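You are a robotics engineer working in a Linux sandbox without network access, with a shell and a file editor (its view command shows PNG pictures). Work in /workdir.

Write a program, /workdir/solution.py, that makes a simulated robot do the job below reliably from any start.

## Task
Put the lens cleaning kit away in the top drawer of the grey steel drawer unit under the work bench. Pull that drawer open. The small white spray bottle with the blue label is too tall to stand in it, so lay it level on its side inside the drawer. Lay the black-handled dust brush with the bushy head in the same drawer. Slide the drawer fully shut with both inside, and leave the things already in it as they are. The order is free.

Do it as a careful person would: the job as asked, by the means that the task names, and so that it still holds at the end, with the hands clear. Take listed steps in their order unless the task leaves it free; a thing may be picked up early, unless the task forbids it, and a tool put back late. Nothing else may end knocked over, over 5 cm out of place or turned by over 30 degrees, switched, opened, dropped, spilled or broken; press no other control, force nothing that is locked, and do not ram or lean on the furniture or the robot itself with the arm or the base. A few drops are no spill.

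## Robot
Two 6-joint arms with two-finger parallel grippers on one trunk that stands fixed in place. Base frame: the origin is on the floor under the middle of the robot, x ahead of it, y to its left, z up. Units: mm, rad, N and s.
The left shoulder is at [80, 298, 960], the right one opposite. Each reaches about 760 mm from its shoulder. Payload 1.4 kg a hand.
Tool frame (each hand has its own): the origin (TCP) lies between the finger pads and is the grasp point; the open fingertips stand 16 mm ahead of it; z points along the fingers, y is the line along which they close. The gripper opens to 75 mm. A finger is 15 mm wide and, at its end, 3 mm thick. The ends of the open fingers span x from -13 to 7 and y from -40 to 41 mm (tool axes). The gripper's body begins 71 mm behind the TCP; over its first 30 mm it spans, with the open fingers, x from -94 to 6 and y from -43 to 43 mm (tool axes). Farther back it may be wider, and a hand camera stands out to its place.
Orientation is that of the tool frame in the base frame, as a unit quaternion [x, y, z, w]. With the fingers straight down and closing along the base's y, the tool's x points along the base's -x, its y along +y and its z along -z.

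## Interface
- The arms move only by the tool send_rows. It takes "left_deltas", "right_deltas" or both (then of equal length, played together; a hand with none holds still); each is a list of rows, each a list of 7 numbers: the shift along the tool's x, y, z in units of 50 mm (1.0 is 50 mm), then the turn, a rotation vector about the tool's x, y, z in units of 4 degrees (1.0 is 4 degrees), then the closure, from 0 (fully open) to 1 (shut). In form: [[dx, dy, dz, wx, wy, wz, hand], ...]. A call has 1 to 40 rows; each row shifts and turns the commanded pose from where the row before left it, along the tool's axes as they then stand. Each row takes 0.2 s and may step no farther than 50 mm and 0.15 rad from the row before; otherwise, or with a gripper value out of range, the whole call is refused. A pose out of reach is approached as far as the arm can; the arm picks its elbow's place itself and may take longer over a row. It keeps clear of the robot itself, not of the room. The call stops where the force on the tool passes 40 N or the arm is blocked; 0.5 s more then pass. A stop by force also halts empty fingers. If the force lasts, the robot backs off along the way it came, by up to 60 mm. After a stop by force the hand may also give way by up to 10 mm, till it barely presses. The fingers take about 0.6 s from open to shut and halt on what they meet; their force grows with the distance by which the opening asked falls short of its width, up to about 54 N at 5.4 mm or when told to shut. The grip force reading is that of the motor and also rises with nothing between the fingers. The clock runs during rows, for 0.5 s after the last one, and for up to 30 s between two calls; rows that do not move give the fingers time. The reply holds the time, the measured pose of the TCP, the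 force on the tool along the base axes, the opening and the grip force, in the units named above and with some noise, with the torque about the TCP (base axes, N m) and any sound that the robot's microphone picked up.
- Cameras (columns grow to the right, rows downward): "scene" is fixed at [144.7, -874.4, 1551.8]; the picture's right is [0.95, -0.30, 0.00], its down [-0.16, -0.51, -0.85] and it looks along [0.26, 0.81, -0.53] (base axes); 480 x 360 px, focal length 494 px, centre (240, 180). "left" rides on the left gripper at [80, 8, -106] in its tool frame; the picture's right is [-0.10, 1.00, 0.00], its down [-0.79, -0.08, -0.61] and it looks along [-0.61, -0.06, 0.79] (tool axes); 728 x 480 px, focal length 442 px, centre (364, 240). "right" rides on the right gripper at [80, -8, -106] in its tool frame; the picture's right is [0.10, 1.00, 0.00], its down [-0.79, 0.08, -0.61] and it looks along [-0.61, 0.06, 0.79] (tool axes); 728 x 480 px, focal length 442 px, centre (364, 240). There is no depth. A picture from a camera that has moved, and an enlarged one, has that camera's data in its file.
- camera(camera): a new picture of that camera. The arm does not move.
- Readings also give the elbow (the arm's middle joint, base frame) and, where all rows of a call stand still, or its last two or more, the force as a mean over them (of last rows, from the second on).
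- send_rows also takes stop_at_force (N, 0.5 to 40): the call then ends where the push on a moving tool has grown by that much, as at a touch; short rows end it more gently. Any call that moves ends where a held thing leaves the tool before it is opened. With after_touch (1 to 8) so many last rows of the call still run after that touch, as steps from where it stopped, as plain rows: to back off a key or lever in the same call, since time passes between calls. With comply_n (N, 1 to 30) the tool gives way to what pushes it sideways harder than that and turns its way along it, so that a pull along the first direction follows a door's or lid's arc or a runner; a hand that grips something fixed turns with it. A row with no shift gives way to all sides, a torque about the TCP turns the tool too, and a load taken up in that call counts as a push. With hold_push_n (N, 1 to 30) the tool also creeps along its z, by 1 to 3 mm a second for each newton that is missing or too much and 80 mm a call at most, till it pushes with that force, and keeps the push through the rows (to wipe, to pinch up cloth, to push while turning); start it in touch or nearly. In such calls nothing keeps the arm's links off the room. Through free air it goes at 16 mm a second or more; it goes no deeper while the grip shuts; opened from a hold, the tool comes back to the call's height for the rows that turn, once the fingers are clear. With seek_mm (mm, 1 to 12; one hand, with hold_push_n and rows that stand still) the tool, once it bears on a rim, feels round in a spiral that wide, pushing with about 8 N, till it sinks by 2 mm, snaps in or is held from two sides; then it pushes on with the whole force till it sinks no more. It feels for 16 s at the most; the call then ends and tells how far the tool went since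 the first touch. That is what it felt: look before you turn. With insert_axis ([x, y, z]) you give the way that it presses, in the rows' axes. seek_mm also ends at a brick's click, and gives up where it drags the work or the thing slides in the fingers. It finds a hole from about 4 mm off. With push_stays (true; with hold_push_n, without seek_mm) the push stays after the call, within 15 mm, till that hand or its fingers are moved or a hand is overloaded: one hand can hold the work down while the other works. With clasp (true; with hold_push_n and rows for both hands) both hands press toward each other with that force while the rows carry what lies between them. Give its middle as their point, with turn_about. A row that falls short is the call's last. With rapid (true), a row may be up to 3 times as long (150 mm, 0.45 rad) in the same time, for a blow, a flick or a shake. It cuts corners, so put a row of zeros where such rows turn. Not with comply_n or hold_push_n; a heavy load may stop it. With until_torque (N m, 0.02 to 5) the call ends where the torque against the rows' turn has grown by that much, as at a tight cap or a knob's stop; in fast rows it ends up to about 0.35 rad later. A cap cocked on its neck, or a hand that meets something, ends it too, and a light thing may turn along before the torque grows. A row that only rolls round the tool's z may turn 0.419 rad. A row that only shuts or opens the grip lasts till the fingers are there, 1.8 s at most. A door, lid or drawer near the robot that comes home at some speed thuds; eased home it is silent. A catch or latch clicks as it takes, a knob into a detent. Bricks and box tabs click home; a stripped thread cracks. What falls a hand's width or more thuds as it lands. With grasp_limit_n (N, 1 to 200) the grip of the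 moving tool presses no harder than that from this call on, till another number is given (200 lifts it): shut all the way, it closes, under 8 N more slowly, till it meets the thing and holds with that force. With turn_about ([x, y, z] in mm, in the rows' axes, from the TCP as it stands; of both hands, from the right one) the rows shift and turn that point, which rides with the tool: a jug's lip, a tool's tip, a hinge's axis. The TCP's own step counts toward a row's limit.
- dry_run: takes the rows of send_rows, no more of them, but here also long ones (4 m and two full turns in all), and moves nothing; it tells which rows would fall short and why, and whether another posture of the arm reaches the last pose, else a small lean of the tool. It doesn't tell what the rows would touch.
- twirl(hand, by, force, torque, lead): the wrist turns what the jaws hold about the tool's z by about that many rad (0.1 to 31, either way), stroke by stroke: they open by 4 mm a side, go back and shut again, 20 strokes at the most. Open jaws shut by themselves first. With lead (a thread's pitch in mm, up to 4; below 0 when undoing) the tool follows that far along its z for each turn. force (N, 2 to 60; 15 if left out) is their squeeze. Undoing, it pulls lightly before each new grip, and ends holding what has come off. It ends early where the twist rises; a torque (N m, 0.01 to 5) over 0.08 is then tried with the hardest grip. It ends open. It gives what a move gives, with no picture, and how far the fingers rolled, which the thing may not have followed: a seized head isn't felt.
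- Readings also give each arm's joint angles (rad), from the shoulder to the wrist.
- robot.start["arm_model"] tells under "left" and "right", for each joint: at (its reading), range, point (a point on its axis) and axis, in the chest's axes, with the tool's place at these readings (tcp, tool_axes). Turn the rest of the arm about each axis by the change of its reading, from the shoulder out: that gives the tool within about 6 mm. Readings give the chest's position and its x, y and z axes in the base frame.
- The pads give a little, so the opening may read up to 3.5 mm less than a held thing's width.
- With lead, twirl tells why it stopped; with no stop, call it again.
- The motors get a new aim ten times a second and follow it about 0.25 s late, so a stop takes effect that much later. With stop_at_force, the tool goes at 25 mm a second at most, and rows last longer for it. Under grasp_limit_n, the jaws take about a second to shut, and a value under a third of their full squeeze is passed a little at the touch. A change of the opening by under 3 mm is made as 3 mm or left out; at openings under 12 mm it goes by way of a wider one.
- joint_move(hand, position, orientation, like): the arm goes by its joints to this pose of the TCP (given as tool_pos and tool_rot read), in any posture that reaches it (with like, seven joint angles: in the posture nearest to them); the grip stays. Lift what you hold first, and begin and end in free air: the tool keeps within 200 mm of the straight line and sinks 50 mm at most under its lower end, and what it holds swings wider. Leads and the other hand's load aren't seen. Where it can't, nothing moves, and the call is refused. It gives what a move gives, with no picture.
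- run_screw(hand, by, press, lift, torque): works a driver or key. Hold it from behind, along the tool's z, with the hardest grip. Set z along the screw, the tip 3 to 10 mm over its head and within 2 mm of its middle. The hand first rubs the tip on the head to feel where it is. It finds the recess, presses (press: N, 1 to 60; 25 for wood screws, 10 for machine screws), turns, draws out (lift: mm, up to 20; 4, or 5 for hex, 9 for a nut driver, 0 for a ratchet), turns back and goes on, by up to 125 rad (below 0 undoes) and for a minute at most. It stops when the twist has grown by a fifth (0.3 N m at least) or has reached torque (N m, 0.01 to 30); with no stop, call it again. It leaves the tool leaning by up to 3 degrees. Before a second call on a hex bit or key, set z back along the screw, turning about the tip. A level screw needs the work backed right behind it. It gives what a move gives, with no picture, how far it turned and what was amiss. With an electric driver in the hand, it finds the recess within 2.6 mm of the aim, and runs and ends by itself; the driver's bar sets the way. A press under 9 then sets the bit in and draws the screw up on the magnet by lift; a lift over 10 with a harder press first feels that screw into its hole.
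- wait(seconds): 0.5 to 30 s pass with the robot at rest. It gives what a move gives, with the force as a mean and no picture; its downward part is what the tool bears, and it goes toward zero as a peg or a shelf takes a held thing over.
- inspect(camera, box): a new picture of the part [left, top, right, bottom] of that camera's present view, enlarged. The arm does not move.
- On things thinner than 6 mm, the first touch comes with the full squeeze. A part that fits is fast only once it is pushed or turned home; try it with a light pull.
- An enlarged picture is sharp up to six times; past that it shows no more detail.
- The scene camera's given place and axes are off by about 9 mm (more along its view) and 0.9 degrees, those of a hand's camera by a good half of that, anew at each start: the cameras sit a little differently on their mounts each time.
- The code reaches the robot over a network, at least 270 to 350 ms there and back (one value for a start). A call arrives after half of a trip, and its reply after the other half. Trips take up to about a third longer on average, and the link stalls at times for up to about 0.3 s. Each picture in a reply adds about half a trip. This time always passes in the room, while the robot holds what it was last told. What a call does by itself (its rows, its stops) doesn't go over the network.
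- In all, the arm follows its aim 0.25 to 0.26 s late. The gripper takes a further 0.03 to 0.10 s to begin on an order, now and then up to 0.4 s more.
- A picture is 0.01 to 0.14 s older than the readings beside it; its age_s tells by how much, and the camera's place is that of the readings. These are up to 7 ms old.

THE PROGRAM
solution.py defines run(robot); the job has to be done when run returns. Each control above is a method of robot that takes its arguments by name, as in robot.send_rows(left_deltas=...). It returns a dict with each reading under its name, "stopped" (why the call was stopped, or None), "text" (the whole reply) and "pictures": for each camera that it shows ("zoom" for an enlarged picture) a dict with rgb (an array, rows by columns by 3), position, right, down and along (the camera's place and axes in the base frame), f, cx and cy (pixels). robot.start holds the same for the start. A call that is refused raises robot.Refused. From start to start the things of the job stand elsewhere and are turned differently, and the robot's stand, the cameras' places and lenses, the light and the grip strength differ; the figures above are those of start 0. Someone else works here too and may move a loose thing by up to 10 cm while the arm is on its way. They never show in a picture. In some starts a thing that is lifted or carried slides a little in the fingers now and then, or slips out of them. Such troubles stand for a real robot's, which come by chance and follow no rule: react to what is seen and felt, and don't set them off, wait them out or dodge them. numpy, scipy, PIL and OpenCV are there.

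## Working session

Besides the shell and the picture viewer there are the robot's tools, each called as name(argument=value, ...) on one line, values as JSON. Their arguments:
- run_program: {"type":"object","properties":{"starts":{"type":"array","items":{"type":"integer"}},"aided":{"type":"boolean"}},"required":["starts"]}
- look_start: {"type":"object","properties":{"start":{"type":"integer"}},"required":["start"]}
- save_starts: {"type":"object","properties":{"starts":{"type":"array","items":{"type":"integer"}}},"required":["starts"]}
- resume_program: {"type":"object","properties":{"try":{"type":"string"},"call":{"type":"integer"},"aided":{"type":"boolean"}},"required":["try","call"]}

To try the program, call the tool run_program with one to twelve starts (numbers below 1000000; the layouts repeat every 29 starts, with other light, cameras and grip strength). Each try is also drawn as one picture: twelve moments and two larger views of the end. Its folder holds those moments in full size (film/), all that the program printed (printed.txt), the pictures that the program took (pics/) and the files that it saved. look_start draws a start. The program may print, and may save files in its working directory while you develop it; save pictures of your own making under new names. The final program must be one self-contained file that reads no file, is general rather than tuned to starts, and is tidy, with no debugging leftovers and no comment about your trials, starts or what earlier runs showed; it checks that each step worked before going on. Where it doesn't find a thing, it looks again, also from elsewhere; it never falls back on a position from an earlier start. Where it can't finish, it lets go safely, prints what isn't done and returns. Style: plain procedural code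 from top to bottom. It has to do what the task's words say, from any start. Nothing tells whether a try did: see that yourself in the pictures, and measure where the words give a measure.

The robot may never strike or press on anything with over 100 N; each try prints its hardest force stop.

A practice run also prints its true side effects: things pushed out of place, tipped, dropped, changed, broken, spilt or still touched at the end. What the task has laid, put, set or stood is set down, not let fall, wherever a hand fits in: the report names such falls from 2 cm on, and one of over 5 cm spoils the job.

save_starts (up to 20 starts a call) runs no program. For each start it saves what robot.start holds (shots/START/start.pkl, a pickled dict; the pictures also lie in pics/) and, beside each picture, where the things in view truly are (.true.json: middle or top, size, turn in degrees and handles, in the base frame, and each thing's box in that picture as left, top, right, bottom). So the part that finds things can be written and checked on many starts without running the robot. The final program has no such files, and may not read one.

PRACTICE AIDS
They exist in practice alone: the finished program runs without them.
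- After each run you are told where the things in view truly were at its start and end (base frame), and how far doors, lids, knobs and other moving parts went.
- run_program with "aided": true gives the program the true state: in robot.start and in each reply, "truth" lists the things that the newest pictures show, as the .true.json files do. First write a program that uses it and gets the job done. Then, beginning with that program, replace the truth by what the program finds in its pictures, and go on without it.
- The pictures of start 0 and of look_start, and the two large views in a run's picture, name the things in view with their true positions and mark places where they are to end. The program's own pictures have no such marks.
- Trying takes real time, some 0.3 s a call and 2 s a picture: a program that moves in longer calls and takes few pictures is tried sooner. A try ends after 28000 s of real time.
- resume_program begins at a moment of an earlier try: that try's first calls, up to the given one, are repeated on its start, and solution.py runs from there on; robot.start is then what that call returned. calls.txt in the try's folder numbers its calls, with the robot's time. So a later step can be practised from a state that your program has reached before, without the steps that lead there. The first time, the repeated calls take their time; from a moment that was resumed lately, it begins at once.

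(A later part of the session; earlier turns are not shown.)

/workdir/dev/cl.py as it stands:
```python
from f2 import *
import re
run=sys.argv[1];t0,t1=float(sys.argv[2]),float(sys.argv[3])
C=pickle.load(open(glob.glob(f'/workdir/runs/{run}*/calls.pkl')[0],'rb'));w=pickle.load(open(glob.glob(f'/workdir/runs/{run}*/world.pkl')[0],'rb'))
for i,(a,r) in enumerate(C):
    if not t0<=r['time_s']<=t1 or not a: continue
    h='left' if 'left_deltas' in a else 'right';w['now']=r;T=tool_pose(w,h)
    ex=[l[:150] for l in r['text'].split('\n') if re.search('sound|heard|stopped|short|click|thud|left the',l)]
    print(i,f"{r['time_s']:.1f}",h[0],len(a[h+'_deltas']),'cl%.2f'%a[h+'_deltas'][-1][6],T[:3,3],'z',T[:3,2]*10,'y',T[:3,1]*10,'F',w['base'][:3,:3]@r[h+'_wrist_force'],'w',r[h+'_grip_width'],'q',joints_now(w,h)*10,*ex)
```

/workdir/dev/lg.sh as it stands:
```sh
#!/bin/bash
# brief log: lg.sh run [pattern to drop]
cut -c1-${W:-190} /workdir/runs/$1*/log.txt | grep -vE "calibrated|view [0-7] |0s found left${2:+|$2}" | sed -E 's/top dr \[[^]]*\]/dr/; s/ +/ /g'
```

run_program(starts=[0,9,13,15,16,17,18,20,21,22,23,24], aided=true)

```text
start 0: the program ran to its end; ended at 476 s after 217 calls; force stops 0; side effects: none; picture: runs/016_start0/film.png
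truly, at the start (base frame, mm): top drawer middle [654.0, 396.0, 560.0], slid to 0.0 (shut 0.0, open 380.0); lens cleaner spray middle [541.0, 434.0, 801.0], turned -60.0 degrees; dust brush middle [629.0, 226.0, 756.0], turned -159.0 degrees; lens cleaner pump head middle [541.0, 434.0, 875.0], slid to -0.0 (shut 0.0, open 5.0)
truly, at the end (base frame, mm): top drawer middle [653.0, 395.0, 560.0], slid to 0.3 (shut 0.0, open 380.0)
truly, parts that move: top drawer slides from 0 (shut) to 380 (open) mm: 0 at the start, 0 to 313.3 on the way, 0.3 at the end; lens cleaner pump head slides from 0 (shut) to 5 (open) mm: -0 at the start, -0 to -0 on the way, -0 at the end; cupboard wing latch turns from 0 (shut) to 90 (open) degrees: 90 at the start, 90 to 90 on the way, 90 at the end; second drawer slides from 0 (shut) to 380 (open) mm: 0 at the start, 0 to 0 on the way, 0 at the end; third drawer slides from 0 (shut) to 380 (open) mm: 0 at the start, 0 to 0 on the way, 0 at the end; red card case lid turns from 0 (shut) to 125 (open) degrees: -0 at the start, -0 to -0 on the way, -0 at the end; right cupboard door turns from 0 (shut) to 128 (open) degrees: 118 at the start, 118 to 118 on the way, 118 at the end; camera battery door turns from 0 (shut) to 120 (open) degrees: 0 at the start, 0 to 0 on the way, 0 at the end

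start 9: the program ran to its end; ended at 468 s after 219 calls; force stops 0; side effects: none; picture: runs/016_start9/film.png
truly, at the start (base frame, mm): top drawer middle [661.0, 183.0, 560.0], slid to 0.0 (shut 0.0, open 380.0); lens cleaner spray middle [557.0, 17.0, 801.0], turned 128.0 degrees; dust brush middle [614.0, 128.0, 756.0], turned 172.0 degrees; reportage lens front cap middle [276.0, 762.0, 829.0], turned -36.0 degrees; right cupboard door middle [624.0, 502.0, 990.0], turned to 118.0 degrees (shut 0.0, open 128.0); lens cleaner pump head middle [557.0, 17.0, 875.0], slid to -0.0 (shut 0.0, open 5.0); wide-angle lens front cap middle [165.0, 745.0, 841.0], turned -24.0 degrees; camera battery middle [652.0, 302.0, 750.0], turned -24.0 degrees
truly, at the end (base frame, mm): top drawer middle [661.0, 183.0, 560.0], slid to 0.1 (shut 0.0, open 380.0); lens cleaner spray middle [629.0, 135.0, 563.0], turned -134.0 degrees; dust brush middle [650.0, 202.0, 559.0], turned 135.0 degrees; reportage lens front cap middle [276.0, 762.0, 829.0], turned -36.0 degrees; wide-angle lens front cap middle [165.0, 745.0, 841.0], turned -24.0 degrees; reportage lens focus ring middle [276.0, 762.0, 799.0], turned to 0.0 degrees (shut 0.0, open 120.0); ultra-wide lens front cap middle [262.0, 647.0, 799.0], turned -69.0 degrees; left cupboard door middle [281.0, 1038.0, 990.0], turned to 0.0 degrees (shut 0.0, open 125.0); reportage lens middle [276.0, 762.0, 786.0], turned -36.0 degrees; ultra-wide lens focus ring middle [262.0, 647.0, 787.0], turned to 0.0 degrees (shut 0.0, open 120.0); wide-angle lens focus ring middle [165.0, 745.0, 804.0], turned to 0.0 degrees (shut 0.0, open 120.0); right cupboard door middle [624.0, 502.0, 990.0], turned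 to 118.0 degrees (shut 0.0, open 128.0); ultra-wide lens middle [262.0, 647.0, 771.0], turned -69.0 degrees; wide-angle lens middle [165.0, 745.0, 792.0], turned -24.0 degrees; ultra-wide lens aperture ring middle [262.0, 647.0, 760.0], turned to 0.0 degrees (shut 0.0, open 51.0); rear lens cap middle [262.0, 647.0, 747.0], turned -69.0 degrees
truly, parts that move: top drawer slides from 0 (shut) to 380 (open) mm: 0 at the start, 0 to 314.3 on the way, 0.1 at the end; right cupboard door turns from 0 (shut) to 128 (open) degrees: 118 at the start, 118 to 118 on the way, 118 at the end; lens cleaner pump head slides from 0 (shut) to 5 (open) mm: -0 at the start, -0 to -0 on the way, -0 at the end; second drawer slides from 0 (shut) to 380 (open) mm: 0 at the start, 0 to 0 on the way, 0 at the end; left cupboard door turns from 0 (shut) to 125 (open) degrees: 0 at the start, 0 to 0 on the way, 0 at the end; ultra-wide lens aperture ring turns from 0 (shut) to 51 (open) degrees: 0 at the start, 0 to 0 on the way, 0 at the end; third drawer slides from 0 (shut) to 380 (open) mm: 0 at the start, 0 to 0 on the way, 0 at the end; red card case lid turns from 0 (shut) to 125 (open) degrees: -0 at the start, -0 to -0 on the way, -0 at the end

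start 13: the program ran to its end; ended at 444 s after 212 calls; force stops 0; side effects: none; picture: runs/016_start13/film.png
truly, at the start (base frame, mm): top drawer middle [653.0, -241.0, 560.0], slid to 0.0 (shut 0.0, open 380.0); lens cleaner spray middle [611.0, -8.0, 801.0], turned -52.0 degrees; dust brush middle [606.0, -198.0, 756.0], turned 23.0 degrees; gear log book middle [552.0, -502.0, 746.0], turned -146.0 degrees; lens cleaner pump head middle [611.0, -8.0, 875.0], slid to -0.0 (shut 0.0, open 5.0); pen middle [616.0, -401.0, 745.0], turned -58.0 degrees; small lens hood middle [664.0, -344.0, 757.0], turned -132.0 degrees
truly, at the end (base frame, mm): top drawer middle [653.0, -241.0, 560.0], slid to 0.0 (shut 0.0, open 380.0)
truly, parts that move: top drawer slides from 0 (shut) to 380 (open) mm: 0 at the start, 0 to 314.5 on the way, 0 at the end; lens cleaner pump head slides from 0 (shut) to 5 (open) mm: -0 at the start, -0 to -0 on the way, -0 at the end; right cupboard door turns from 0 (shut) to 128 (open) degrees: 118 at the start, 118 to 118 on the way, 118 at the end; second drawer slides from 0 (shut) to 380 (open) mm: 0 at the start, 0 to 0 on the way, 0 at the end; third drawer slides from 0 (shut) to 380 (open) mm: 0 at the start, 0 to 0 on the way, 0 at the end; red card case lid turns from 0 (shut) to 125 (open) degrees: -0 at the start, -0 to -0 on the way, -0 at the end; camera power dial turns from 0 (shut) to 45 (open) degrees: 0 at the start, 0 to 0 on the way, 0 at the end; camera battery door turns from 0 (shut) to 120 (open) degrees: 0 at the start, 0 to 0 on the way, 0 at the end

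start 15: the program ran to its end; ended at 215 s after 101 calls; force stops 0; side effects: spray is still touched; picture: runs/016_start15/film.png
truly, at the start (base frame, mm): top drawer middle [704.0, -275.0, 560.0], slid to 0.0 (shut 0.0, open 380.0); lens cleaner spray middle [749.0, -98.0, 801.0], turned 146.0 degrees; dust brush middle [533.0, -191.0, 756.0], turned -153.0 degrees
truly, at the end (base frame, mm): top drawer middle [478.0, -57.0, 560.0], slid to 314.2 (shut 0.0, open 380.0); lens cleaner spray middle [743.0, -97.0, 801.0], turned 147.0 degrees; drawers drawer4 top [494.0, -72.0, 544.0], turned -134.0 degrees; dust brush middle [533.0, -191.0, 756.0], turned -153.0 degrees; lens cleaner pump head middle [743.0, -97.0, 875.0], slid to -0.0 (shut 0.0, open 5.0); camera battery middle [823.0, -265.0, 750.0], turned -114.0 degrees; red card case lid middle [883.0, -329.0, 754.0], turned to -0.0 degrees (shut 0.0, open 125.0); red card case middle [883.0, -329.0, 746.0], turned -124.0 degrees; small lens hood middle [729.0, -375.0, 757.0], turned -124.0 degrees; right cupboard door middle [1023.0, -235.0, 990.0], turned to 118.0 degrees (shut 0.0, open 128.0); camera lens cap middle [832.0, -408.0, 772.0], turned -134.0 degrees; pen middle [689.0, -438.0, 745.0], turned -50.0 degrees; camera power dial middle [901.0, -425.0, 815.0], turned to 0.0 degrees (shut 0.0, open 45.0); compact camera middle [861.0, -440.0, 775.0], turned -134.0 degrees; shutter button middle [836.0, -479.0, 813.0], slid to -0.0 (shut 0.0, open 2.0); camera battery door middle [822.0, -500.0, 777.0], turned to 0.0 degrees (shut 0.0, open 120.0)
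truly, parts that move: top drawer slides from 0 (shut) to 380 (open) mm: 0 at the start, 0 to 314.2 on the way, 314.2 at the end; lens cleaner pump head slides from 0 (shut) to 5 (open) mm: -0 at the start, -0 to -0 on the way, -0 at the end; second drawer slides from 0 (shut) to 380 (open) mm: 0 at the start, 0 to 0 on the way, 0 at the end; third drawer slides from 0 (shut) to 380 (open) mm: 0 at the start, 0 to 0 on the way, 0 at the end; red card case lid turns from 0 (shut) to 125 (open) degrees: -0 at the start, -0 to -0 on the way, -0 at the end; shutter button slides from 0 (shut) to 2 (open) mm: -0 at the start, -0 to -0 on the way, -0 at the end; camera battery door turns from 0 (shut) to 120 (open) degrees: 0 at the start, 0 to 0 on the way, 0 at the end; right cupboard door turns from 0 (shut) to 128 (open) degrees: 118 at the start, 118 to 118 on the way, 118 at the end
Putting the spray bottle away: the spray bottle isn't between the fingers.
Giving up: the right hand is held back. Not done: laying the spray bottle in the drawer, laying the dust brush in the drawer, shutting the drawer on both things.
The arms stay where they are: the right hand is held back.

start 16: the program ran to its end; ended at 468 s after 220 calls; force stops 0; side effects: none; picture: runs/016_start16/film.png
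truly, at the start (base frame, mm): top drawer middle [394.0, 636.0, 560.0], slid to 0.0 (shut 0.0, open 380.0); lens cleaner spray middle [279.0, 579.0, 801.0], turned -33.0 degrees; dust brush middle [471.0, 484.0, 756.0], turned 85.0 degrees; lens cleaner pump head middle [279.0, 579.0, 875.0], slid to -0.0 (shut 0.0, open 5.0); camera battery middle [307.0, 718.0, 750.0], turned 18.0 degrees; small lens hood middle [452.0, 721.0, 757.0], turned 8.0 degrees
truly, at the end (base frame, mm): top drawer middle [394.0, 636.0, 560.0], slid to -0.0 (shut 0.0, open 380.0); wide-angle lens front cap middle [-352.0, 716.0, 841.0], turned 18.0 degrees; reportage lens front cap middle [-281.0, 804.0, 829.0], turned 6.0 degrees; ultra-wide lens front cap middle [-214.0, 710.0, 799.0], turned -27.0 degrees; wide-angle lens focus ring middle [-352.0, 716.0, 804.0], turned to 0.0 degrees (shut 0.0, open 120.0); ultra-wide lens focus ring middle [-214.0, 710.0, 787.0], turned to 0.0 degrees (shut 0.0, open 120.0); reportage lens focus ring middle [-281.0, 804.0, 799.0], turned to 0.0 degrees (shut 0.0, open 120.0); wide-angle lens middle [-352.0, 716.0, 792.0], turned 18.0 degrees; ultra-wide lens middle [-214.0, 710.0, 771.0], turned -27.0 degrees; reportage lens middle [-281.0, 804.0, 786.0], turned 6.0 degrees; ultra-wide lens aperture ring middle [-214.0, 710.0, 760.0], turned to 0.0 degrees (shut 0.0, open 51.0); rear lens cap middle [-214.0, 710.0, 747.0], turned -27.0 degrees; left cupboard door middle [-463.0, 1011.0, 990.0], turned to 0.0 degrees (shut 0.0, open 125.0); rear lens cap middle [-352.0, 716.0, 747.0], turned 18.0 degrees; rear lens cap middle [-281.0, 804.0, 747.0], turned 6.0 degrees
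truly, parts that move: top drawer slides from 0 (shut) to 380 (open) mm: 0 at the start, 0 to 311.9 on the way, -0 at the end; lens cleaner pump head slides from 0 (shut) to 5 (open) mm: -0 at the start, -0 to -0 on the way, -0 at the end; second drawer slides from 0 (shut) to 380 (open) mm: 0 at the start, 0 to 0 on the way, 0 at the end; third drawer slides from 0 (shut) to 380 (open) mm: 0 at the start, 0 to 0 on the way, 0 at the end; ultra-wide lens focus ring turns from 0 (shut) to 120 (open) degrees: 0 at the start, 0 to 0 on the way, 0 at the end; wide-angle lens focus ring turns from 0 (shut) to 120 (open) degrees: 0 at the start, 0 to 0 on the way, 0 at the end; reportage lens focus ring turns from 0 (shut) to 120 (open) degrees: 0 at the start, 0 to 0 on the way, 0 at the end; left cupboard door turns from 0 (shut) to 125 (open) degrees: 0 at the start, 0 to 0 on the way, 0 at the end

start 17: the program ran to its end; ended at 535 s after 249 calls; force stops 0; side effects: none; picture: runs/016_start17/film.png
truly, at the start (base frame, mm): top drawer middle [745.0, -30.0, 560.0], slid to 0.0 (shut 0.0, open 380.0); lens cleaner spray middle [581.0, 70.0, 801.0], turned 135.0 degrees; dust brush middle [634.0, -287.0, 756.0], turned 132.0 degrees; lens cleaner pump head middle [581.0, 70.0, 875.0], slid to -0.0 (shut 0.0, open 5.0)
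truly, at the end (base frame, mm): top drawer middle [745.0, -30.0, 560.0], slid to 0.0 (shut 0.0, open 380.0)
truly, parts that move: top drawer slides from 0 (shut) to 380 (open) mm: 0 at the start, 0 to 302 on the way, 0 at the end; lens cleaner pump head slides from 0 (shut) to 5 (open) mm: -0 at the start, -0 to -0 on the way, -0 at the end; cupboard wing latch turns from 0 (shut) to 90 (open) degrees: 90 at the start, 90 to 90 on the way, 90 at the end; second drawer slides from 0 (shut) to 380 (open) mm: 0 at the start, 0 to 0 on the way, 0 at the end; third drawer slides from 0 (shut) to 380 (open) mm: 0 at the start, 0 to 0 on the way, 0 at the end; red card case lid turns from 0 (shut) to 125 (open) degrees: -0 at the start, -0 to -0 on the way, -0 at the end; camera power dial turns from 0 (shut) to 45 (open) degrees: 0 at the start, 0 to 0 on the way, 0 at the end; right cupboard door turns from 0 (shut) to 128 (open) degrees: 118 at the start, 118 to 118 on the way, 118 at the end

start 18: the program ran to its end; ended at 422 s after 210 calls; force stops 1, the hardest at 40 N; side effects: none; picture: runs/016_start18/film.png
truly, at the start (base frame, mm): top drawer middle [719.0, -286.0, 560.0], slid to 0.0 (shut 0.0, open 380.0); lens cleaner spray middle [735.0, -113.0, 801.0], turned -56.0 degrees; dust brush middle [636.0, -239.0, 756.0], turned -140.0 degrees
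truly, at the end (base frame, mm): top drawer middle [719.0, -286.0, 560.0], slid to 0.2 (shut 0.0, open 380.0)
truly, parts that move: top drawer slides from 0 (shut) to 380 (open) mm: 0 at the start, 0 to 313.2 on the way, 0.2 at the end; lens cleaner pump head slides from 0 (shut) to 5 (open) mm: -0 at the start, -0 to -0 on the way, -0 at the end; second drawer slides from 0 (shut) to 380 (open) mm: 0 at the start, 0 to 0 on the way, 0 at the end; third drawer slides from 0 (shut) to 380 (open) mm: 0 at the start, 0 to 0 on the way, 0 at the end; red card case lid turns from 0 (shut) to 125 (open) degrees: -0 at the start, -0 to -0 on the way, -0 at the end; shutter button slides from 0 (shut) to 2 (open) mm: -0 at the start, -0 to -0 on the way, -0 at the end; camera power dial turns from 0 (shut) to 45 (open) degrees: 0 at the start, 0 to 0 on the way, 0 at the end; camera battery door turns from 0 (shut) to 120 (open) degrees: 0 at the start, 0 to 0 on the way, 0 at the end

start 20: the program ran to its end; ended at 455 s after 212 calls; force stops 0; side effects: none; picture: runs/016_start20/film.png
truly, at the start (base frame, mm): top drawer middle [688.0, 202.0, 560.0], slid to 0.0 (shut 0.0, open 380.0); lens cleaner spray middle [614.0, 196.0, 801.0], turned 110.0 degrees; dust brush middle [621.0, 53.0, 756.0], turned -115.0 degrees; ultra-wide lens front cap middle [241.0, 620.0, 799.0], turned -63.0 degrees; ultra-wide lens focus ring middle [241.0, 620.0, 787.0], turned to 0.0 degrees (shut 0.0, open 120.0); ultra-wide lens middle [241.0, 620.0, 771.0], turned -63.0 degrees; ultra-wide lens aperture ring middle [241.0, 620.0, 760.0], turned to 0.0 degrees (shut 0.0, open 51.0); rear lens cap middle [241.0, 620.0, 747.0], turned -63.0 degrees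; reportage lens front cap middle [243.0, 736.0, 829.0], turned -30.0 degrees; wide-angle lens focus ring middle [134.0, 707.0, 804.0], turned to 0.0 degrees (shut 0.0, open 120.0); reportage lens focus ring middle [243.0, 736.0, 799.0], turned to 0.0 degrees (shut 0.0, open 120.0); wide-angle lens middle [134.0, 707.0, 792.0], turned -18.0 degrees; reportage lens middle [243.0, 736.0, 786.0], turned -30.0 degrees; right cupboard door middle [617.0, 515.0, 990.0], turned to 118.0 degrees (shut 0.0, open 128.0); rear lens cap middle [134.0, 707.0, 747.0], turned -18.0 degrees
truly, at the end (base frame, mm): top drawer middle [688.0, 202.0, 560.0], slid to 0.2 (shut 0.0, open 380.0); lens cleaner spray middle [671.0, 221.0, 563.0], turned -62.0 degrees; dust brush middle [560.0, 223.0, 558.0], turned 27.0 degrees; right cupboard door middle [617.0, 515.0, 990.0], turned to 118.0 degrees (shut 0.0, open 128.0)
truly, parts that move: top drawer slides from 0 (shut) to 380 (open) mm: 0 at the start, 0 to 312.3 on the way, 0.2 at the end; ultra-wide lens focus ring turns from 0 (shut) to 120 (open) degrees: 0 at the start, 0 to 0 on the way, 0 at the end; ultra-wide lens aperture ring turns from 0 (shut) to 51 (open) degrees: 0 at the start, 0 to 0 on the way, 0 at the end; wide-angle lens focus ring turns from 0 (shut) to 120 (open) degrees: 0 at the start, 0 to 0 on the way, 0 at the end; reportage lens focus ring turns from 0 (shut) to 120 (open) degrees: 0 at the start, 0 to 0 on the way, 0 at the end; right cupboard door turns from 0 (shut) to 128 (open) degrees: 118 at the start, 118 to 118 on the way, 118 at the end; lens cleaner pump head slides from 0 (shut) to 5 (open) mm: -0 at the start, -0 to -0 on the way, -0 at the end; second drawer slides from 0 (shut) to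 380 (open) mm: 0 at the start, 0 to 0 on the way, 0 at the end

start 21: the program ran to its end; ended at 471 s after 226 calls; force stops 0; side effects: none; picture: runs/016_start21/film.png
truly, at the start (base frame, mm): top drawer middle [706.0, 219.0, 560.0], slid to 0.0 (shut 0.0, open 380.0); lens cleaner spray middle [461.0, 223.0, 801.0], turned 140.0 degrees; dust brush middle [645.0, 86.0, 756.0], turned 118.0 degrees; lens cleaner pump head middle [461.0, 223.0, 875.0], slid to -0.0 (shut 0.0, open 5.0); camera battery middle [692.0, 337.0, 750.0], turned -21.0 degrees
truly, at the end (base frame, mm): top drawer middle [706.0, 219.0, 560.0], slid to 0.1 (shut 0.0, open 380.0); lens cleaner spray middle [685.0, 174.0, 563.0], turned -132.0 degrees; dust brush middle [708.0, 248.0, 559.0], turned 141.0 degrees
truly, parts that move: top drawer slides from 0 (shut) to 380 (open) mm: 0 at the start, 0 to 313.6 on the way, 0.1 at the end; lens cleaner pump head slides from 0 (shut) to 5 (open) mm: -0 at the start, -0 to -0 on the way, -0 at the end; right cupboard door turns from 0 (shut) to 128 (open) degrees: 118 at the start, 118 to 118 on the way, 118 at the end; second drawer slides from 0 (shut) to 380 (open) mm: 0 at the start, 0 to 0 on the way, 0 at the end; third drawer slides from 0 (shut) to 380 (open) mm: 0 at the start, 0 to 0 on the way, 0 at the end; red card case lid turns from 0 (shut) to 125 (open) degrees: -0 at the start, -0 to -0 on the way, -0 at the end; cupboard wing latch turns from 0 (shut) to 90 (open) degrees: 90 at the start, 90 to 90 on the way, 90 at the end; camera power dial turns from 0 (shut) to 45 (open) degrees: 0 at the start, 0 to 0 on the way, 0 at the end

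start 22: the program ran to its end; ended at 484 s after 248 calls; force stops 0; side effects: none; picture: runs/016_start22/film.png
truly, at the start (base frame, mm): top drawer middle [230.0, 693.0, 560.0], slid to 0.0 (shut 0.0, open 380.0); lens cleaner spray middle [267.0, 510.0, 801.0], turned -39.0 degrees; dust brush middle [365.0, 621.0, 756.0], turned 1.0 degrees; lens cleaner pump head middle [267.0, 510.0, 875.0], slid to -0.0 (shut 0.0, open 5.0); camera battery middle [111.0, 692.0, 750.0], turned 62.0 degrees; small lens hood middle [213.0, 795.0, 757.0], turned 52.0 degrees; red card case lid middle [56.0, 761.0, 754.0], turned to -0.0 degrees (shut 0.0, open 125.0); red card case middle [56.0, 761.0, 746.0], turned 52.0 degrees; camera lens cap middle [113.0, 836.0, 772.0], turned 42.0 degrees; right cupboard door middle [-91.0, 678.0, 990.0], turned to 118.0 degrees (shut 0.0, open 128.0); pen middle [258.0, 854.0, 745.0], turned 126.0 degrees; compact camera middle [87.0, 870.0, 775.0], turned 42.0 degrees; camera battery door middle [130.0, 927.0, 777.0], turned to 0.0 degrees (shut 0.0, open 120.0); gear log book middle [315.0, 959.0, 746.0], turned 38.0 degrees
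truly, at the end (base frame, mm): top drawer middle [230.0, 693.0, 560.0], slid to 0.0 (shut 0.0, open 380.0)
truly, parts that move: top drawer slides from 0 (shut) to 380 (open) mm: 0 at the start, 0 to 316 on the way, 0 at the end; lens cleaner pump head slides from 0 (shut) to 5 (open) mm: -0 at the start, -0 to -0 on the way, -0 at the end; red card case lid turns from 0 (shut) to 125 (open) degrees: -0 at the start, -0 to -0 on the way, -0 at the end; right cupboard door turns from 0 (shut) to 128 (open) degrees: 118 at the start, 118 to 118 on the way, 118 at the end; camera battery door turns from 0 (shut) to 120 (open) degrees: 0 at the start, 0 to 0 on the way, 0 at the end; second drawer slides from 0 (shut) to 380 (open) mm: 0 at the start, 0 to 0 on the way, 0 at the end; third drawer slides from 0 (shut) to 380 (open) mm: 0 at the start, 0 to 0 on the way, 0 at the end; camera power dial turns from 0 (shut) to 45 (open) degrees: 0 at the start, 0 to 0 on the way, 0 at the end

start 23: the program ran to its end; ended at 516 s after 244 calls; force stops 0; side effects: none; picture: runs/016_start23/film.png
truly, at the start (base frame, mm): top drawer middle [573.0, -344.0, 560.0], slid to 0.0 (shut 0.0, open 380.0); lens cleaner spray middle [669.0, -156.0, 801.0], turned -75.0 degrees; dust brush middle [411.0, -252.0, 756.0], turned 169.0 degrees; pen middle [452.0, -455.0, 745.0], turned -92.0 degrees; gear log book middle [343.0, -502.0, 746.0], turned 180.0 degrees; small lens hood middle [524.0, -435.0, 757.0], turned -166.0 degrees; lens cleaner pump head middle [669.0, -156.0, 875.0], slid to -0.0 (shut 0.0, open 5.0); camera lens cap middle [578.0, -529.0, 772.0], turned -176.0 degrees; camera battery door middle [509.0, -590.0, 777.0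], turned to 0.0 degrees (shut 0.0, open 120.0); camera battery middle [668.0, -416.0, 750.0], turned -156.0 degrees
truly, at the end (base frame, mm): top drawer middle [573.0, -344.0, 560.0], slid to 0.0 (shut 0.0, open 380.0)
truly, parts that move: top drawer slides from 0 (shut) to 380 (open) mm: 0 at the start, 0 to 313.4 on the way, 0 at the end; lens cleaner pump head slides from 0 (shut) to 5 (open) mm: -0 at the start, -0 to -0 on the way, -0 at the end; camera battery door turns from 0 (shut) to 120 (open) degrees: 0 at the start, 0 to 0 on the way, 0 at the end; shutter button slides from 0 (shut) to 2 (open) mm: -0 at the start, -0 to -0 on the way, -0 at the end; second drawer slides from 0 (shut) to 380 (open) mm: 0 at the start, 0 to 0 on the way, 0 at the end; third drawer slides from 0 (shut) to 380 (open) mm: 0 at the start, 0 to 0 on the way, 0 at the end; red card case lid turns from 0 (shut) to 125 (open) degrees: -0 at the start, -0 to -0 on the way, -0 at the end; camera power dial turns from 0 (shut) to 45 (open) degrees: 0 at the start, 0 to 0 on the way, 0 at the end
Putting the dust brush away: the fingers didn't get down beside the dust brush.

start 24: the program ran to its end; ended at 472 s after 209 calls; force stops 0; side effects: none; picture: runs/016_start24/film.png
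truly, at the start (base frame, mm): top drawer middle [639.0, 175.0, 560.0], slid to 0.0 (shut 0.0, open 380.0); lens cleaner spray middle [454.0, 201.0, 801.0], turned 98.0 degrees; dust brush middle [619.0, 106.0, 756.0], turned -120.0 degrees; lens cleaner pump head middle [454.0, 201.0, 875.0], slid to -0.0 (shut 0.0, open 5.0); camera battery middle [623.0, 294.0, 750.0], turned -21.0 degrees; right cupboard door middle [583.0, 492.0, 990.0], turned to 118.0 degrees (shut 0.0, open 128.0); red card case lid middle [684.0, 357.0, 754.0], turned to -0.0 degrees (shut 0.0, open 125.0); red card case middle [684.0, 357.0, 746.0], turned -31.0 degrees; small lens hood middle [738.0, 206.0, 757.0], turned -31.0 degrees
truly, at the end (base frame, mm): top drawer middle [639.0, 175.0, 560.0], slid to -0.0 (shut 0.0, open 380.0); lens cleaner spray middle [651.0, 192.0, 563.0], turned -64.0 degrees; dust brush middle [566.0, 197.0, 559.0], turned 47.0 degrees; right cupboard door middle [583.0, 492.0, 990.0], turned to 118.0 degrees (shut 0.0, open 128.0)
truly, parts that move: top drawer slides from 0 (shut) to 380 (open) mm: 0 at the start, 0 to 313.2 on the way, -0 at the end; lens cleaner pump head slides from 0 (shut) to 5 (open) mm: -0 at the start, -0 to -0 on the way, -0 at the end; right cupboard door turns from 0 (shut) to 128 (open) degrees: 118 at the start, 118 to 118 on the way, 118 at the end; red card case lid turns from 0 (shut) to 125 (open) degrees: -0 at the start, -0 to -0 on the way, -0 at the end; second drawer slides from 0 (shut) to 380 (open) mm: 0 at the start, 0 to 0 on the way, 0 at the end; third drawer slides from 0 (shut) to 380 (open) mm: 0 at the start, 0 to 0 on the way, 0 at the end; camera power dial turns from 0 (shut) to 45 (open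) degrees: 0 at the start, 0 to 0 on the way, 0 at the end; camera battery door turns from 0 (shut) to 120 (open) degrees: 0 at the start, 0 to 0 on the way, 0 at the end
```

```bash
cd /workdir/dev && ./lg.sh 016_start15 "creep" | cut -c1-170 | tail -22; python3 cl.py 016_start15 185 216 | cut -c1-170
```

```text
 view 11 right dr 314.2 lens c [126.4 151.7 801. ] 0 dust b [ 34. -64.6 756. ] 0
 fit spray bottle [130.6 156.7 803.9] stands 0.96 1.0
 view 12 left dr 314.2 lens c [126.4 151.7 801. ] 0 dust b [ 34. -64.6 756. ] 0
 fit spray bottle [127.7 155.8 803.7] stands 1.0 1.0
149s examined left spray bottle [-2.9 -0.9 -0.2] F [-8.4 -1.9 -1.5] w 74.9
 fit dust brush [ 37.5 -65. 749.9] lies 1.0 1.0
 view 13 right dr 314.2 lens c [126.4 151.7 801. ] 0 dust b [ 34. -64.6 756. ] 0
 fit dust brush [ 36.6 -66. 749.7] lies 0.95 1.0
155s examined right dust brush [-0.9 -1.1 -0.2] F [-5.7 -8.8 -2.8] w 75.1
155s survey right 0.2 ['spray bottle', 'dust brush'] F [-5.7 -8.8 -2.8] w 75.1
 view 14 right dr 314.2 lens c [126.4 151.7 801. ] 0 dust b [ 34. -64.6 756. ] 0
 fit spray bottle [123.8 157.2 804. ] stands 0.89 1.0
167s examined right spray bottle [-3.9 1.4 0.3] F [-0.2 -3.7 0.9] w 75.1
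167s plan right spray bottle 8.4 along 0.0 tilt -25.0 lean 0.0 off 0.0 F [-0.2 -3.7 0.9] w 75.1
 view 15 right dr 314.2 lens c [126.4 151.7 801. ] 0 dust b [ 34. -64.6 756. ] 0
 fit spray bottle [126.7 159.3 803.9] stands 0.55 0.74
 fit spray bottle [168.6 236.8 803.1] stands 0.52 0.94
175s closed in right [-1.3 -1.1 3.1] F [2.8 5.6 0.5] w 75.1
187s gripped right [ 2.2 -0.7 0.9] F [-4.2 -6.3 2.1] w 38.9
193s TROUBLE left the spray bottle isn't between the fingers F [ 1.6 0.4 -3.1] w 74.9 stopped in row 2 (right hand): the held thing left the tool; the commanded pose is n
203s BLOCKED right [-11.3 -20.4 -67.3] F [2.7 6.2 6.9] w 22.7
214s BLOCKED right [ -9.5 -21. -66.4] F [-2.1 -5.7 5.8] w 22.7
44 187.1 r 3 cl1.00 [126.5 156.1 805. ] z [ 5.2  7.4 -4.2] y [-8.2  5.8 -0. ] F [-4.2 -6.3  2.1] w 38.9 q [ 2.9 14.4  5.4  0.6 -0.7  0.4]
45 189.4 r 2 cl1.00 [124.6 153.3 805.9] z [ 5.2  7.3 -4.4] y [-8.2  5.7 -0. ] F [-0.5  0.1 -2.9] w 38.9 q [ 2.9 14.2  5.6  0.8 -0.7  0.3]
46 191.0 r 4 cl1.00 [125.1 151.4 824.8] z [ 5.2  7.2 -4.6] y [-8.2  5.8 -0.1] F [ 0.4 -0.2 -4.1] w 38.9 q [ 2.9 14.1  4.8  2.  -0.7  0.4]
47 192.6 r 2 cl1.00 [127.4 161.4 863.3] z [ 5.3  7.6 -3.8] y [-8.2  5.7  0. ] F [1.2 1.6 0.3] w 22.7 q [ 2.9 13.4  5.5  1.1 -0.7  0.4] stopped in row 2 (right hand): the 
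48 194.0 r 3 cl1.00 [128.4 161.  863. ] z [ 5.3  7.6 -3.8] y [-8.2  5.7  0. ] F [ 0.1 -0.  -0.4] w 22.7 q [ 2.9 13.5  5.4  1.1 -0.7  0.4]
49 196.9 r 4 cl1.00 [128.5 161.2 861.8] z [ 5.3  7.6 -3.8] y [-8.2  5.7  0. ] F [-4.4 -8.   2.1] w 22.7 q [ 2.9 13.5  5.4  1.1 -0.7  0.4]
50 198.2 r 2 cl1.00 [128.5 162.1 861.2] z [ 5.3  7.6 -3.8] y [-8.2  5.7  0.1] F [0.9 1.5 1.7] w 22.7 q [ 2.9 13.5  5.4  1.1 -0.7  0.4]
51 199.7 r 3 cl1.00 [129.  161.5 859.8] z [ 5.3  7.6 -3.8] y [-8.2  5.8  0. ] F [-3.9 -6.3  6.1] w 22.7 q [ 2.9 13.5  5.4  1.  -0.7  0.4]
52 201.2 r 3 cl1.00 [130.5 161.7 860.7] z [ 5.3  7.6 -3.8] y [-8.2  5.7  0. ] F [-6.2 -9.4  8.1] w 22.7 q [ 2.9 13.7  5.   1.3 -0.7  0.3]
53 202.7 r 3 cl1.00 [128.1 163.4 858. ] z [ 5.3  7.6 -3.7] y [-8.2  5.7  0. ] F [2.7 6.2 6.9] w 22.7 q [ 3.  13.5  5.6  0.7 -0.7  0.3]
54 205.2 r 3 cl1.00 [129.6 165.4 862.1] z [ 5.4  7.7 -3.4] y [-8.2  5.7  0.1] F [1.3 2.2 0.2] w 22.7 q [ 2.9 13.5  5.7  0.5 -0.7  0.4]
55 208.3 r 5 cl1.00 [131.5 162.4 863.4] z [ 5.3  7.6 -3.7] y [-8.2  5.7  0.1] F [-4.6 -6.3  2.3] w 22.7 q [ 2.9 13.6  5.2  1.1 -0.7  0.4]
56 209.5 r 2 cl1.00 [129.9 163.9 862.1] z [ 5.3  7.7 -3.6] y [-8.2  5.7  0.1] F [-1.4 -4.4  3.5] w 22.7 q [ 2.9 13.6  5.3  0.9 -0.7  0.4]
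57 210.9 r 3 cl1.00 [129.1 163.9 860.9] z [ 5.3  7.6 -3.7] y [-8.2  5.7  0.1] F [4.1 7.2 4.1] w 22.7 q [ 2.9 13.6  5.3  0.9 -0.7  0.4]
58 212.5 r 3 cl1.00 [129.  162.4 858.8] z [ 5.3  7.6 -3.7] y [-8.2  5.7  0.1] F [ 6.1 11.2  3.1] w 22.7 q [ 2.9 13.5  5.6  0.7 -0.7  0.4]
59 213.7 r 2 cl1.00 [127.6 159.6 857.9] z [ 5.3  7.5 -3.9] y [-8.2  5.8  0.1] F [-2.1 -5.7  5.8] w 22.7 q [ 2.9 13.5  5.5  1.2 -0.7  0.4]
```

View /workdir/runs/016_start15/film.png

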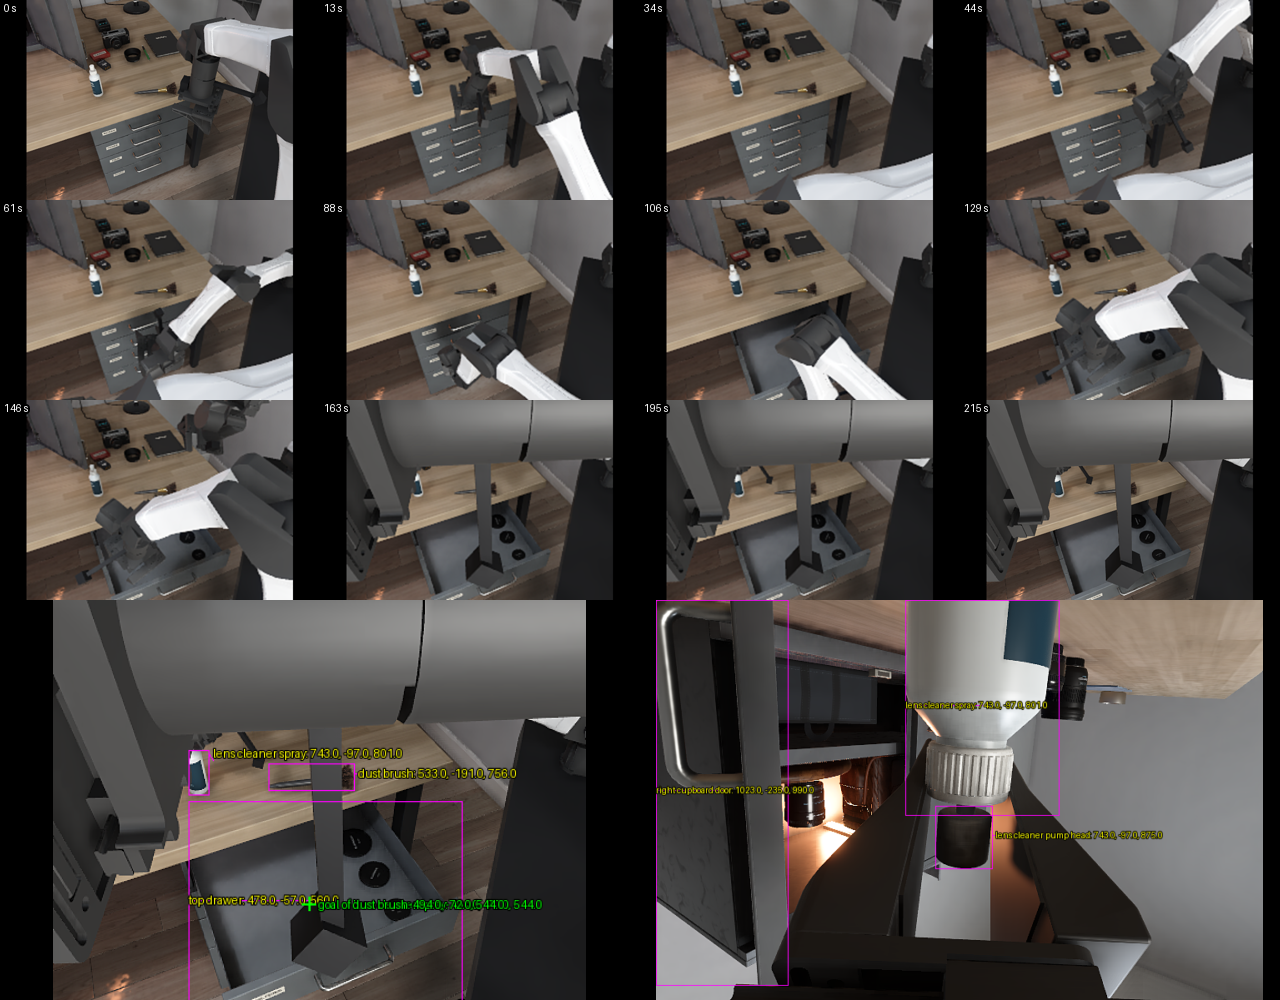

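```bash
cd /workdir/dev && python3 cl.py 016_start18 0 999 | grep -B6 -A3 "stopped" | cut -c1-260; ./lg.sh 016_start23 "view|fit" | cut -c1-150 | grep -B14 -A22 TROUBLE
```

```text
140 391.9 l 2 cl1.00 [-11.7  -3.3 597.4] z [ 8.2  3.2 -4.7] y [-4.9 -0.1 -8.7] F [-4.2  0.   5.3] w 9.9 q [ -6.1  18.2   7.8  -5.1   0.4 -13.9]
141 393.1 l 2 cl1.00 [ -9.3  -3.6 597.7] z [ 8.2  3.2 -4.7] y [-4.9 -0.1 -8.7] F [-1.9  0.4  2.7] w 9.9 q [ -6.1  18.3   7.5  -4.9   0.4 -13.9]
142 394.4 l 2 cl1.00 [ -7.3  -3.8 597.5] z [ 8.2  3.2 -4.7] y [-4.9 -0.1 -8.7] F [-2.  -0.3  3.2] w 9.9 q [ -6.1  18.4   7.2  -4.7   0.4 -14. ]
143 395.6 l 2 cl1.00 [ -4.9  -3.6 597.6] z [ 8.2  3.2 -4.7] y [-4.9 -0.1 -8.7] F [-2.1 -0.2  2.2] w 9.9 q [ -6.2  18.6   6.9  -4.5   0.4 -14. ]
144 396.8 l 2 cl1.00 [ -4.1  -3.7 597.7] z [ 8.2  3.2 -4.7] y [-4.9 -0.1 -8.7] F [-1.  -1.2  2.3] w 9.9 q [ -6.2  18.6   6.8  -4.5   0.4 -14. ]
145 398.0 l 2 cl1.00 [ -1.8  -3.4 597.6] z [ 8.2  3.2 -4.7] y [-4.9 -0.1 -8.7] F [-2.5  0.2  1.8] w 9.9 q [ -6.2  18.8   6.4  -4.3   0.5 -14. ]
146 399.4 l 2 cl1.00 [ -1.2  -3.4 597.7] z [ 8.3  3.2 -4.6] y [-4.9 -0.1 -8.7] F [-8.  -1.8  3.3] w 9.9 q [ -6.1  18.8   6.3  -4.2   0.3 -14. ] stopped in row 2 (left hand): the force on the tool passed its limit at 40 N (the readings are from after the stop);
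147 402.1 l 3 cl0.47 [ -1.6  -2.5 598. ] z [ 8.3  3.2 -4.6] y [-4.9 -0.1 -8.7] F [-0.3  1.7 -0.7] w 39.7 q [ -6.1  18.8   6.3  -4.3   0.3 -14. ]
148 403.6 l 3 cl0.47 [-25.6  -9.6 597.3] z [ 8.2  3.1 -4.8] y [-5.  -0.1 -8.7] F [ 8.9  1.8 -9. ] w 39.7 q [ -6.1  17.5   9.4  -5.8   0.3 -14. ]
149 405.0 l 3 cl0.47 [-37.4 -17.3 619.2] z [ 8.3  3.1 -4.7] y [-4.9 -0.1 -8.7] F [ 6.7  3.9 -7.5] w 39.7 q [ -6.2  16.2  11.6  -6.9   0.3 -14. ]
243s creep right 7.1 1.9 F [ 3.5 -6.1 4. ] w 39.1
244s creep right 11.3 0.7 F [ 3.9 -5.4 3.4] w 39.1
246s creep right 11.5 3.5 F [ 3.4 -7.6 4.8] w 39.1
247s creep right 11.3 6.7 F [ 7.1 -13.4 10.6] w 39.1
248s creep right 11.2 9.8 F [ 2.7 -6.1 6.4] w 39.1
248s touched right -0.1 F [ 2.7 -6.1 6.4] w 39.1
263s examined right spray bottle [-3. 4. 0.7] F [-4.6 5.4 -1.9] w 75.1
288s examined left dust brush [-3. 5.2 0.1] F [-12.4 -3.4 0. ] w 74.8
288s plan left dust brush 21.8 along 3.5 tilt -36.0 lean -21.0 off -0.0 F [-12.4 -3.4 0. ] w 74.8
298s closed in left [-7.8 -3.2 6.7] F [-9. -4.4 1.1] w 74.8
308s creep left -0.7 3.7 F [ 6.2 3.1 -1.4] w 53.7
309s creep left 0.0 6.0 F [-0. -0.7 -0.1] w 53.7
310s creep left -0.2 9.2 F [ 6.1 2.2 -0.8] w 53.7
310s touched left 13.4 F [ 6.1 2.2 -0.8] w 53.7
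310s TROUBLE left the fingers didn't get down beside the dust brush F [ 6.1 2.2 -0.8] w 53.7
342s examined right dust brush [ 4.2 -7.7 -0.1] F [-1.9 -2.5 0.3] w 75.1
342s survey left 0.1 ['spray bottle', 'dust brush'] F [ 0.6 3.3 -0.2] w 74.8
358s examined left dust brush [0.2 3.6 0. ] F [0.8 2.6 0.7] w 74.8
358s plan left dust brush 22.7 along 3.5 tilt -36.0 lean -21.0 off -0.0 F [0.8 2.6 0.7] w 74.8
366s closed in left [-6.1 -2.7 5.4] F [-4.4 -1.8 1.1] w 74.8
375s creep left 0.4 2.6 F [-1.6 -1.8 1.1] w 53.7
377s creep left 1.2 4.8 F [-9.7 -5.8 4.2] w 53.7
378s creep left 1.4 7.6 F [-10. -5.9 3.4] w 53.7
379s creep left 1.2 10.8 F [ 1.2 -1.6 3.2] w 53.7
379s touched left 4.8 F [ 1.2 -1.6 3.2] w 53.7
383s gripped left [4.5 3.3 4.9] F [-3.6 -1.3 2.9] w 13.3
387s berth left 12.1 [-154. 50. 553.] -112.5 F [-3.1 -0.7 -2.2] w 13.3
418s creep left 1.8 1.2 F [ -7.9 -12.1 8.1] w 13.3
419s creep left 2.6 3.4 F [ -6.1 -11.2 7.9] w 13.3
420s creep left 2.6 6.4 F [-3.9 -7. 5.9] w 13.3
421s creep left 3.1 8.9 F [-4.1 -4.2 5.7] w 13.3
421s touched left 4.0 F [-4.1 -4.2 5.7] w 13.3
439s examined left dust brush [1.6 6.4 0.1] F [ -4.3 -11.9 3.4] w 75.1
439s stroke left 10 [-315. -30. 595.] [ -2. -30. 595.] F [ -4.3 -11.9 3.4] w 75.1
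460s gripped left [ 0.2 1.7 -1.5] F [ 0.1 -1.3 3.3] w 9.9
466s moved left [-35.2 0.8 4. ] F [-5.7 -4.4 5.9] w 9.9
468s creep left 1.9 0.1 F [-7.2 -4.6 5.8] w 9.9
```

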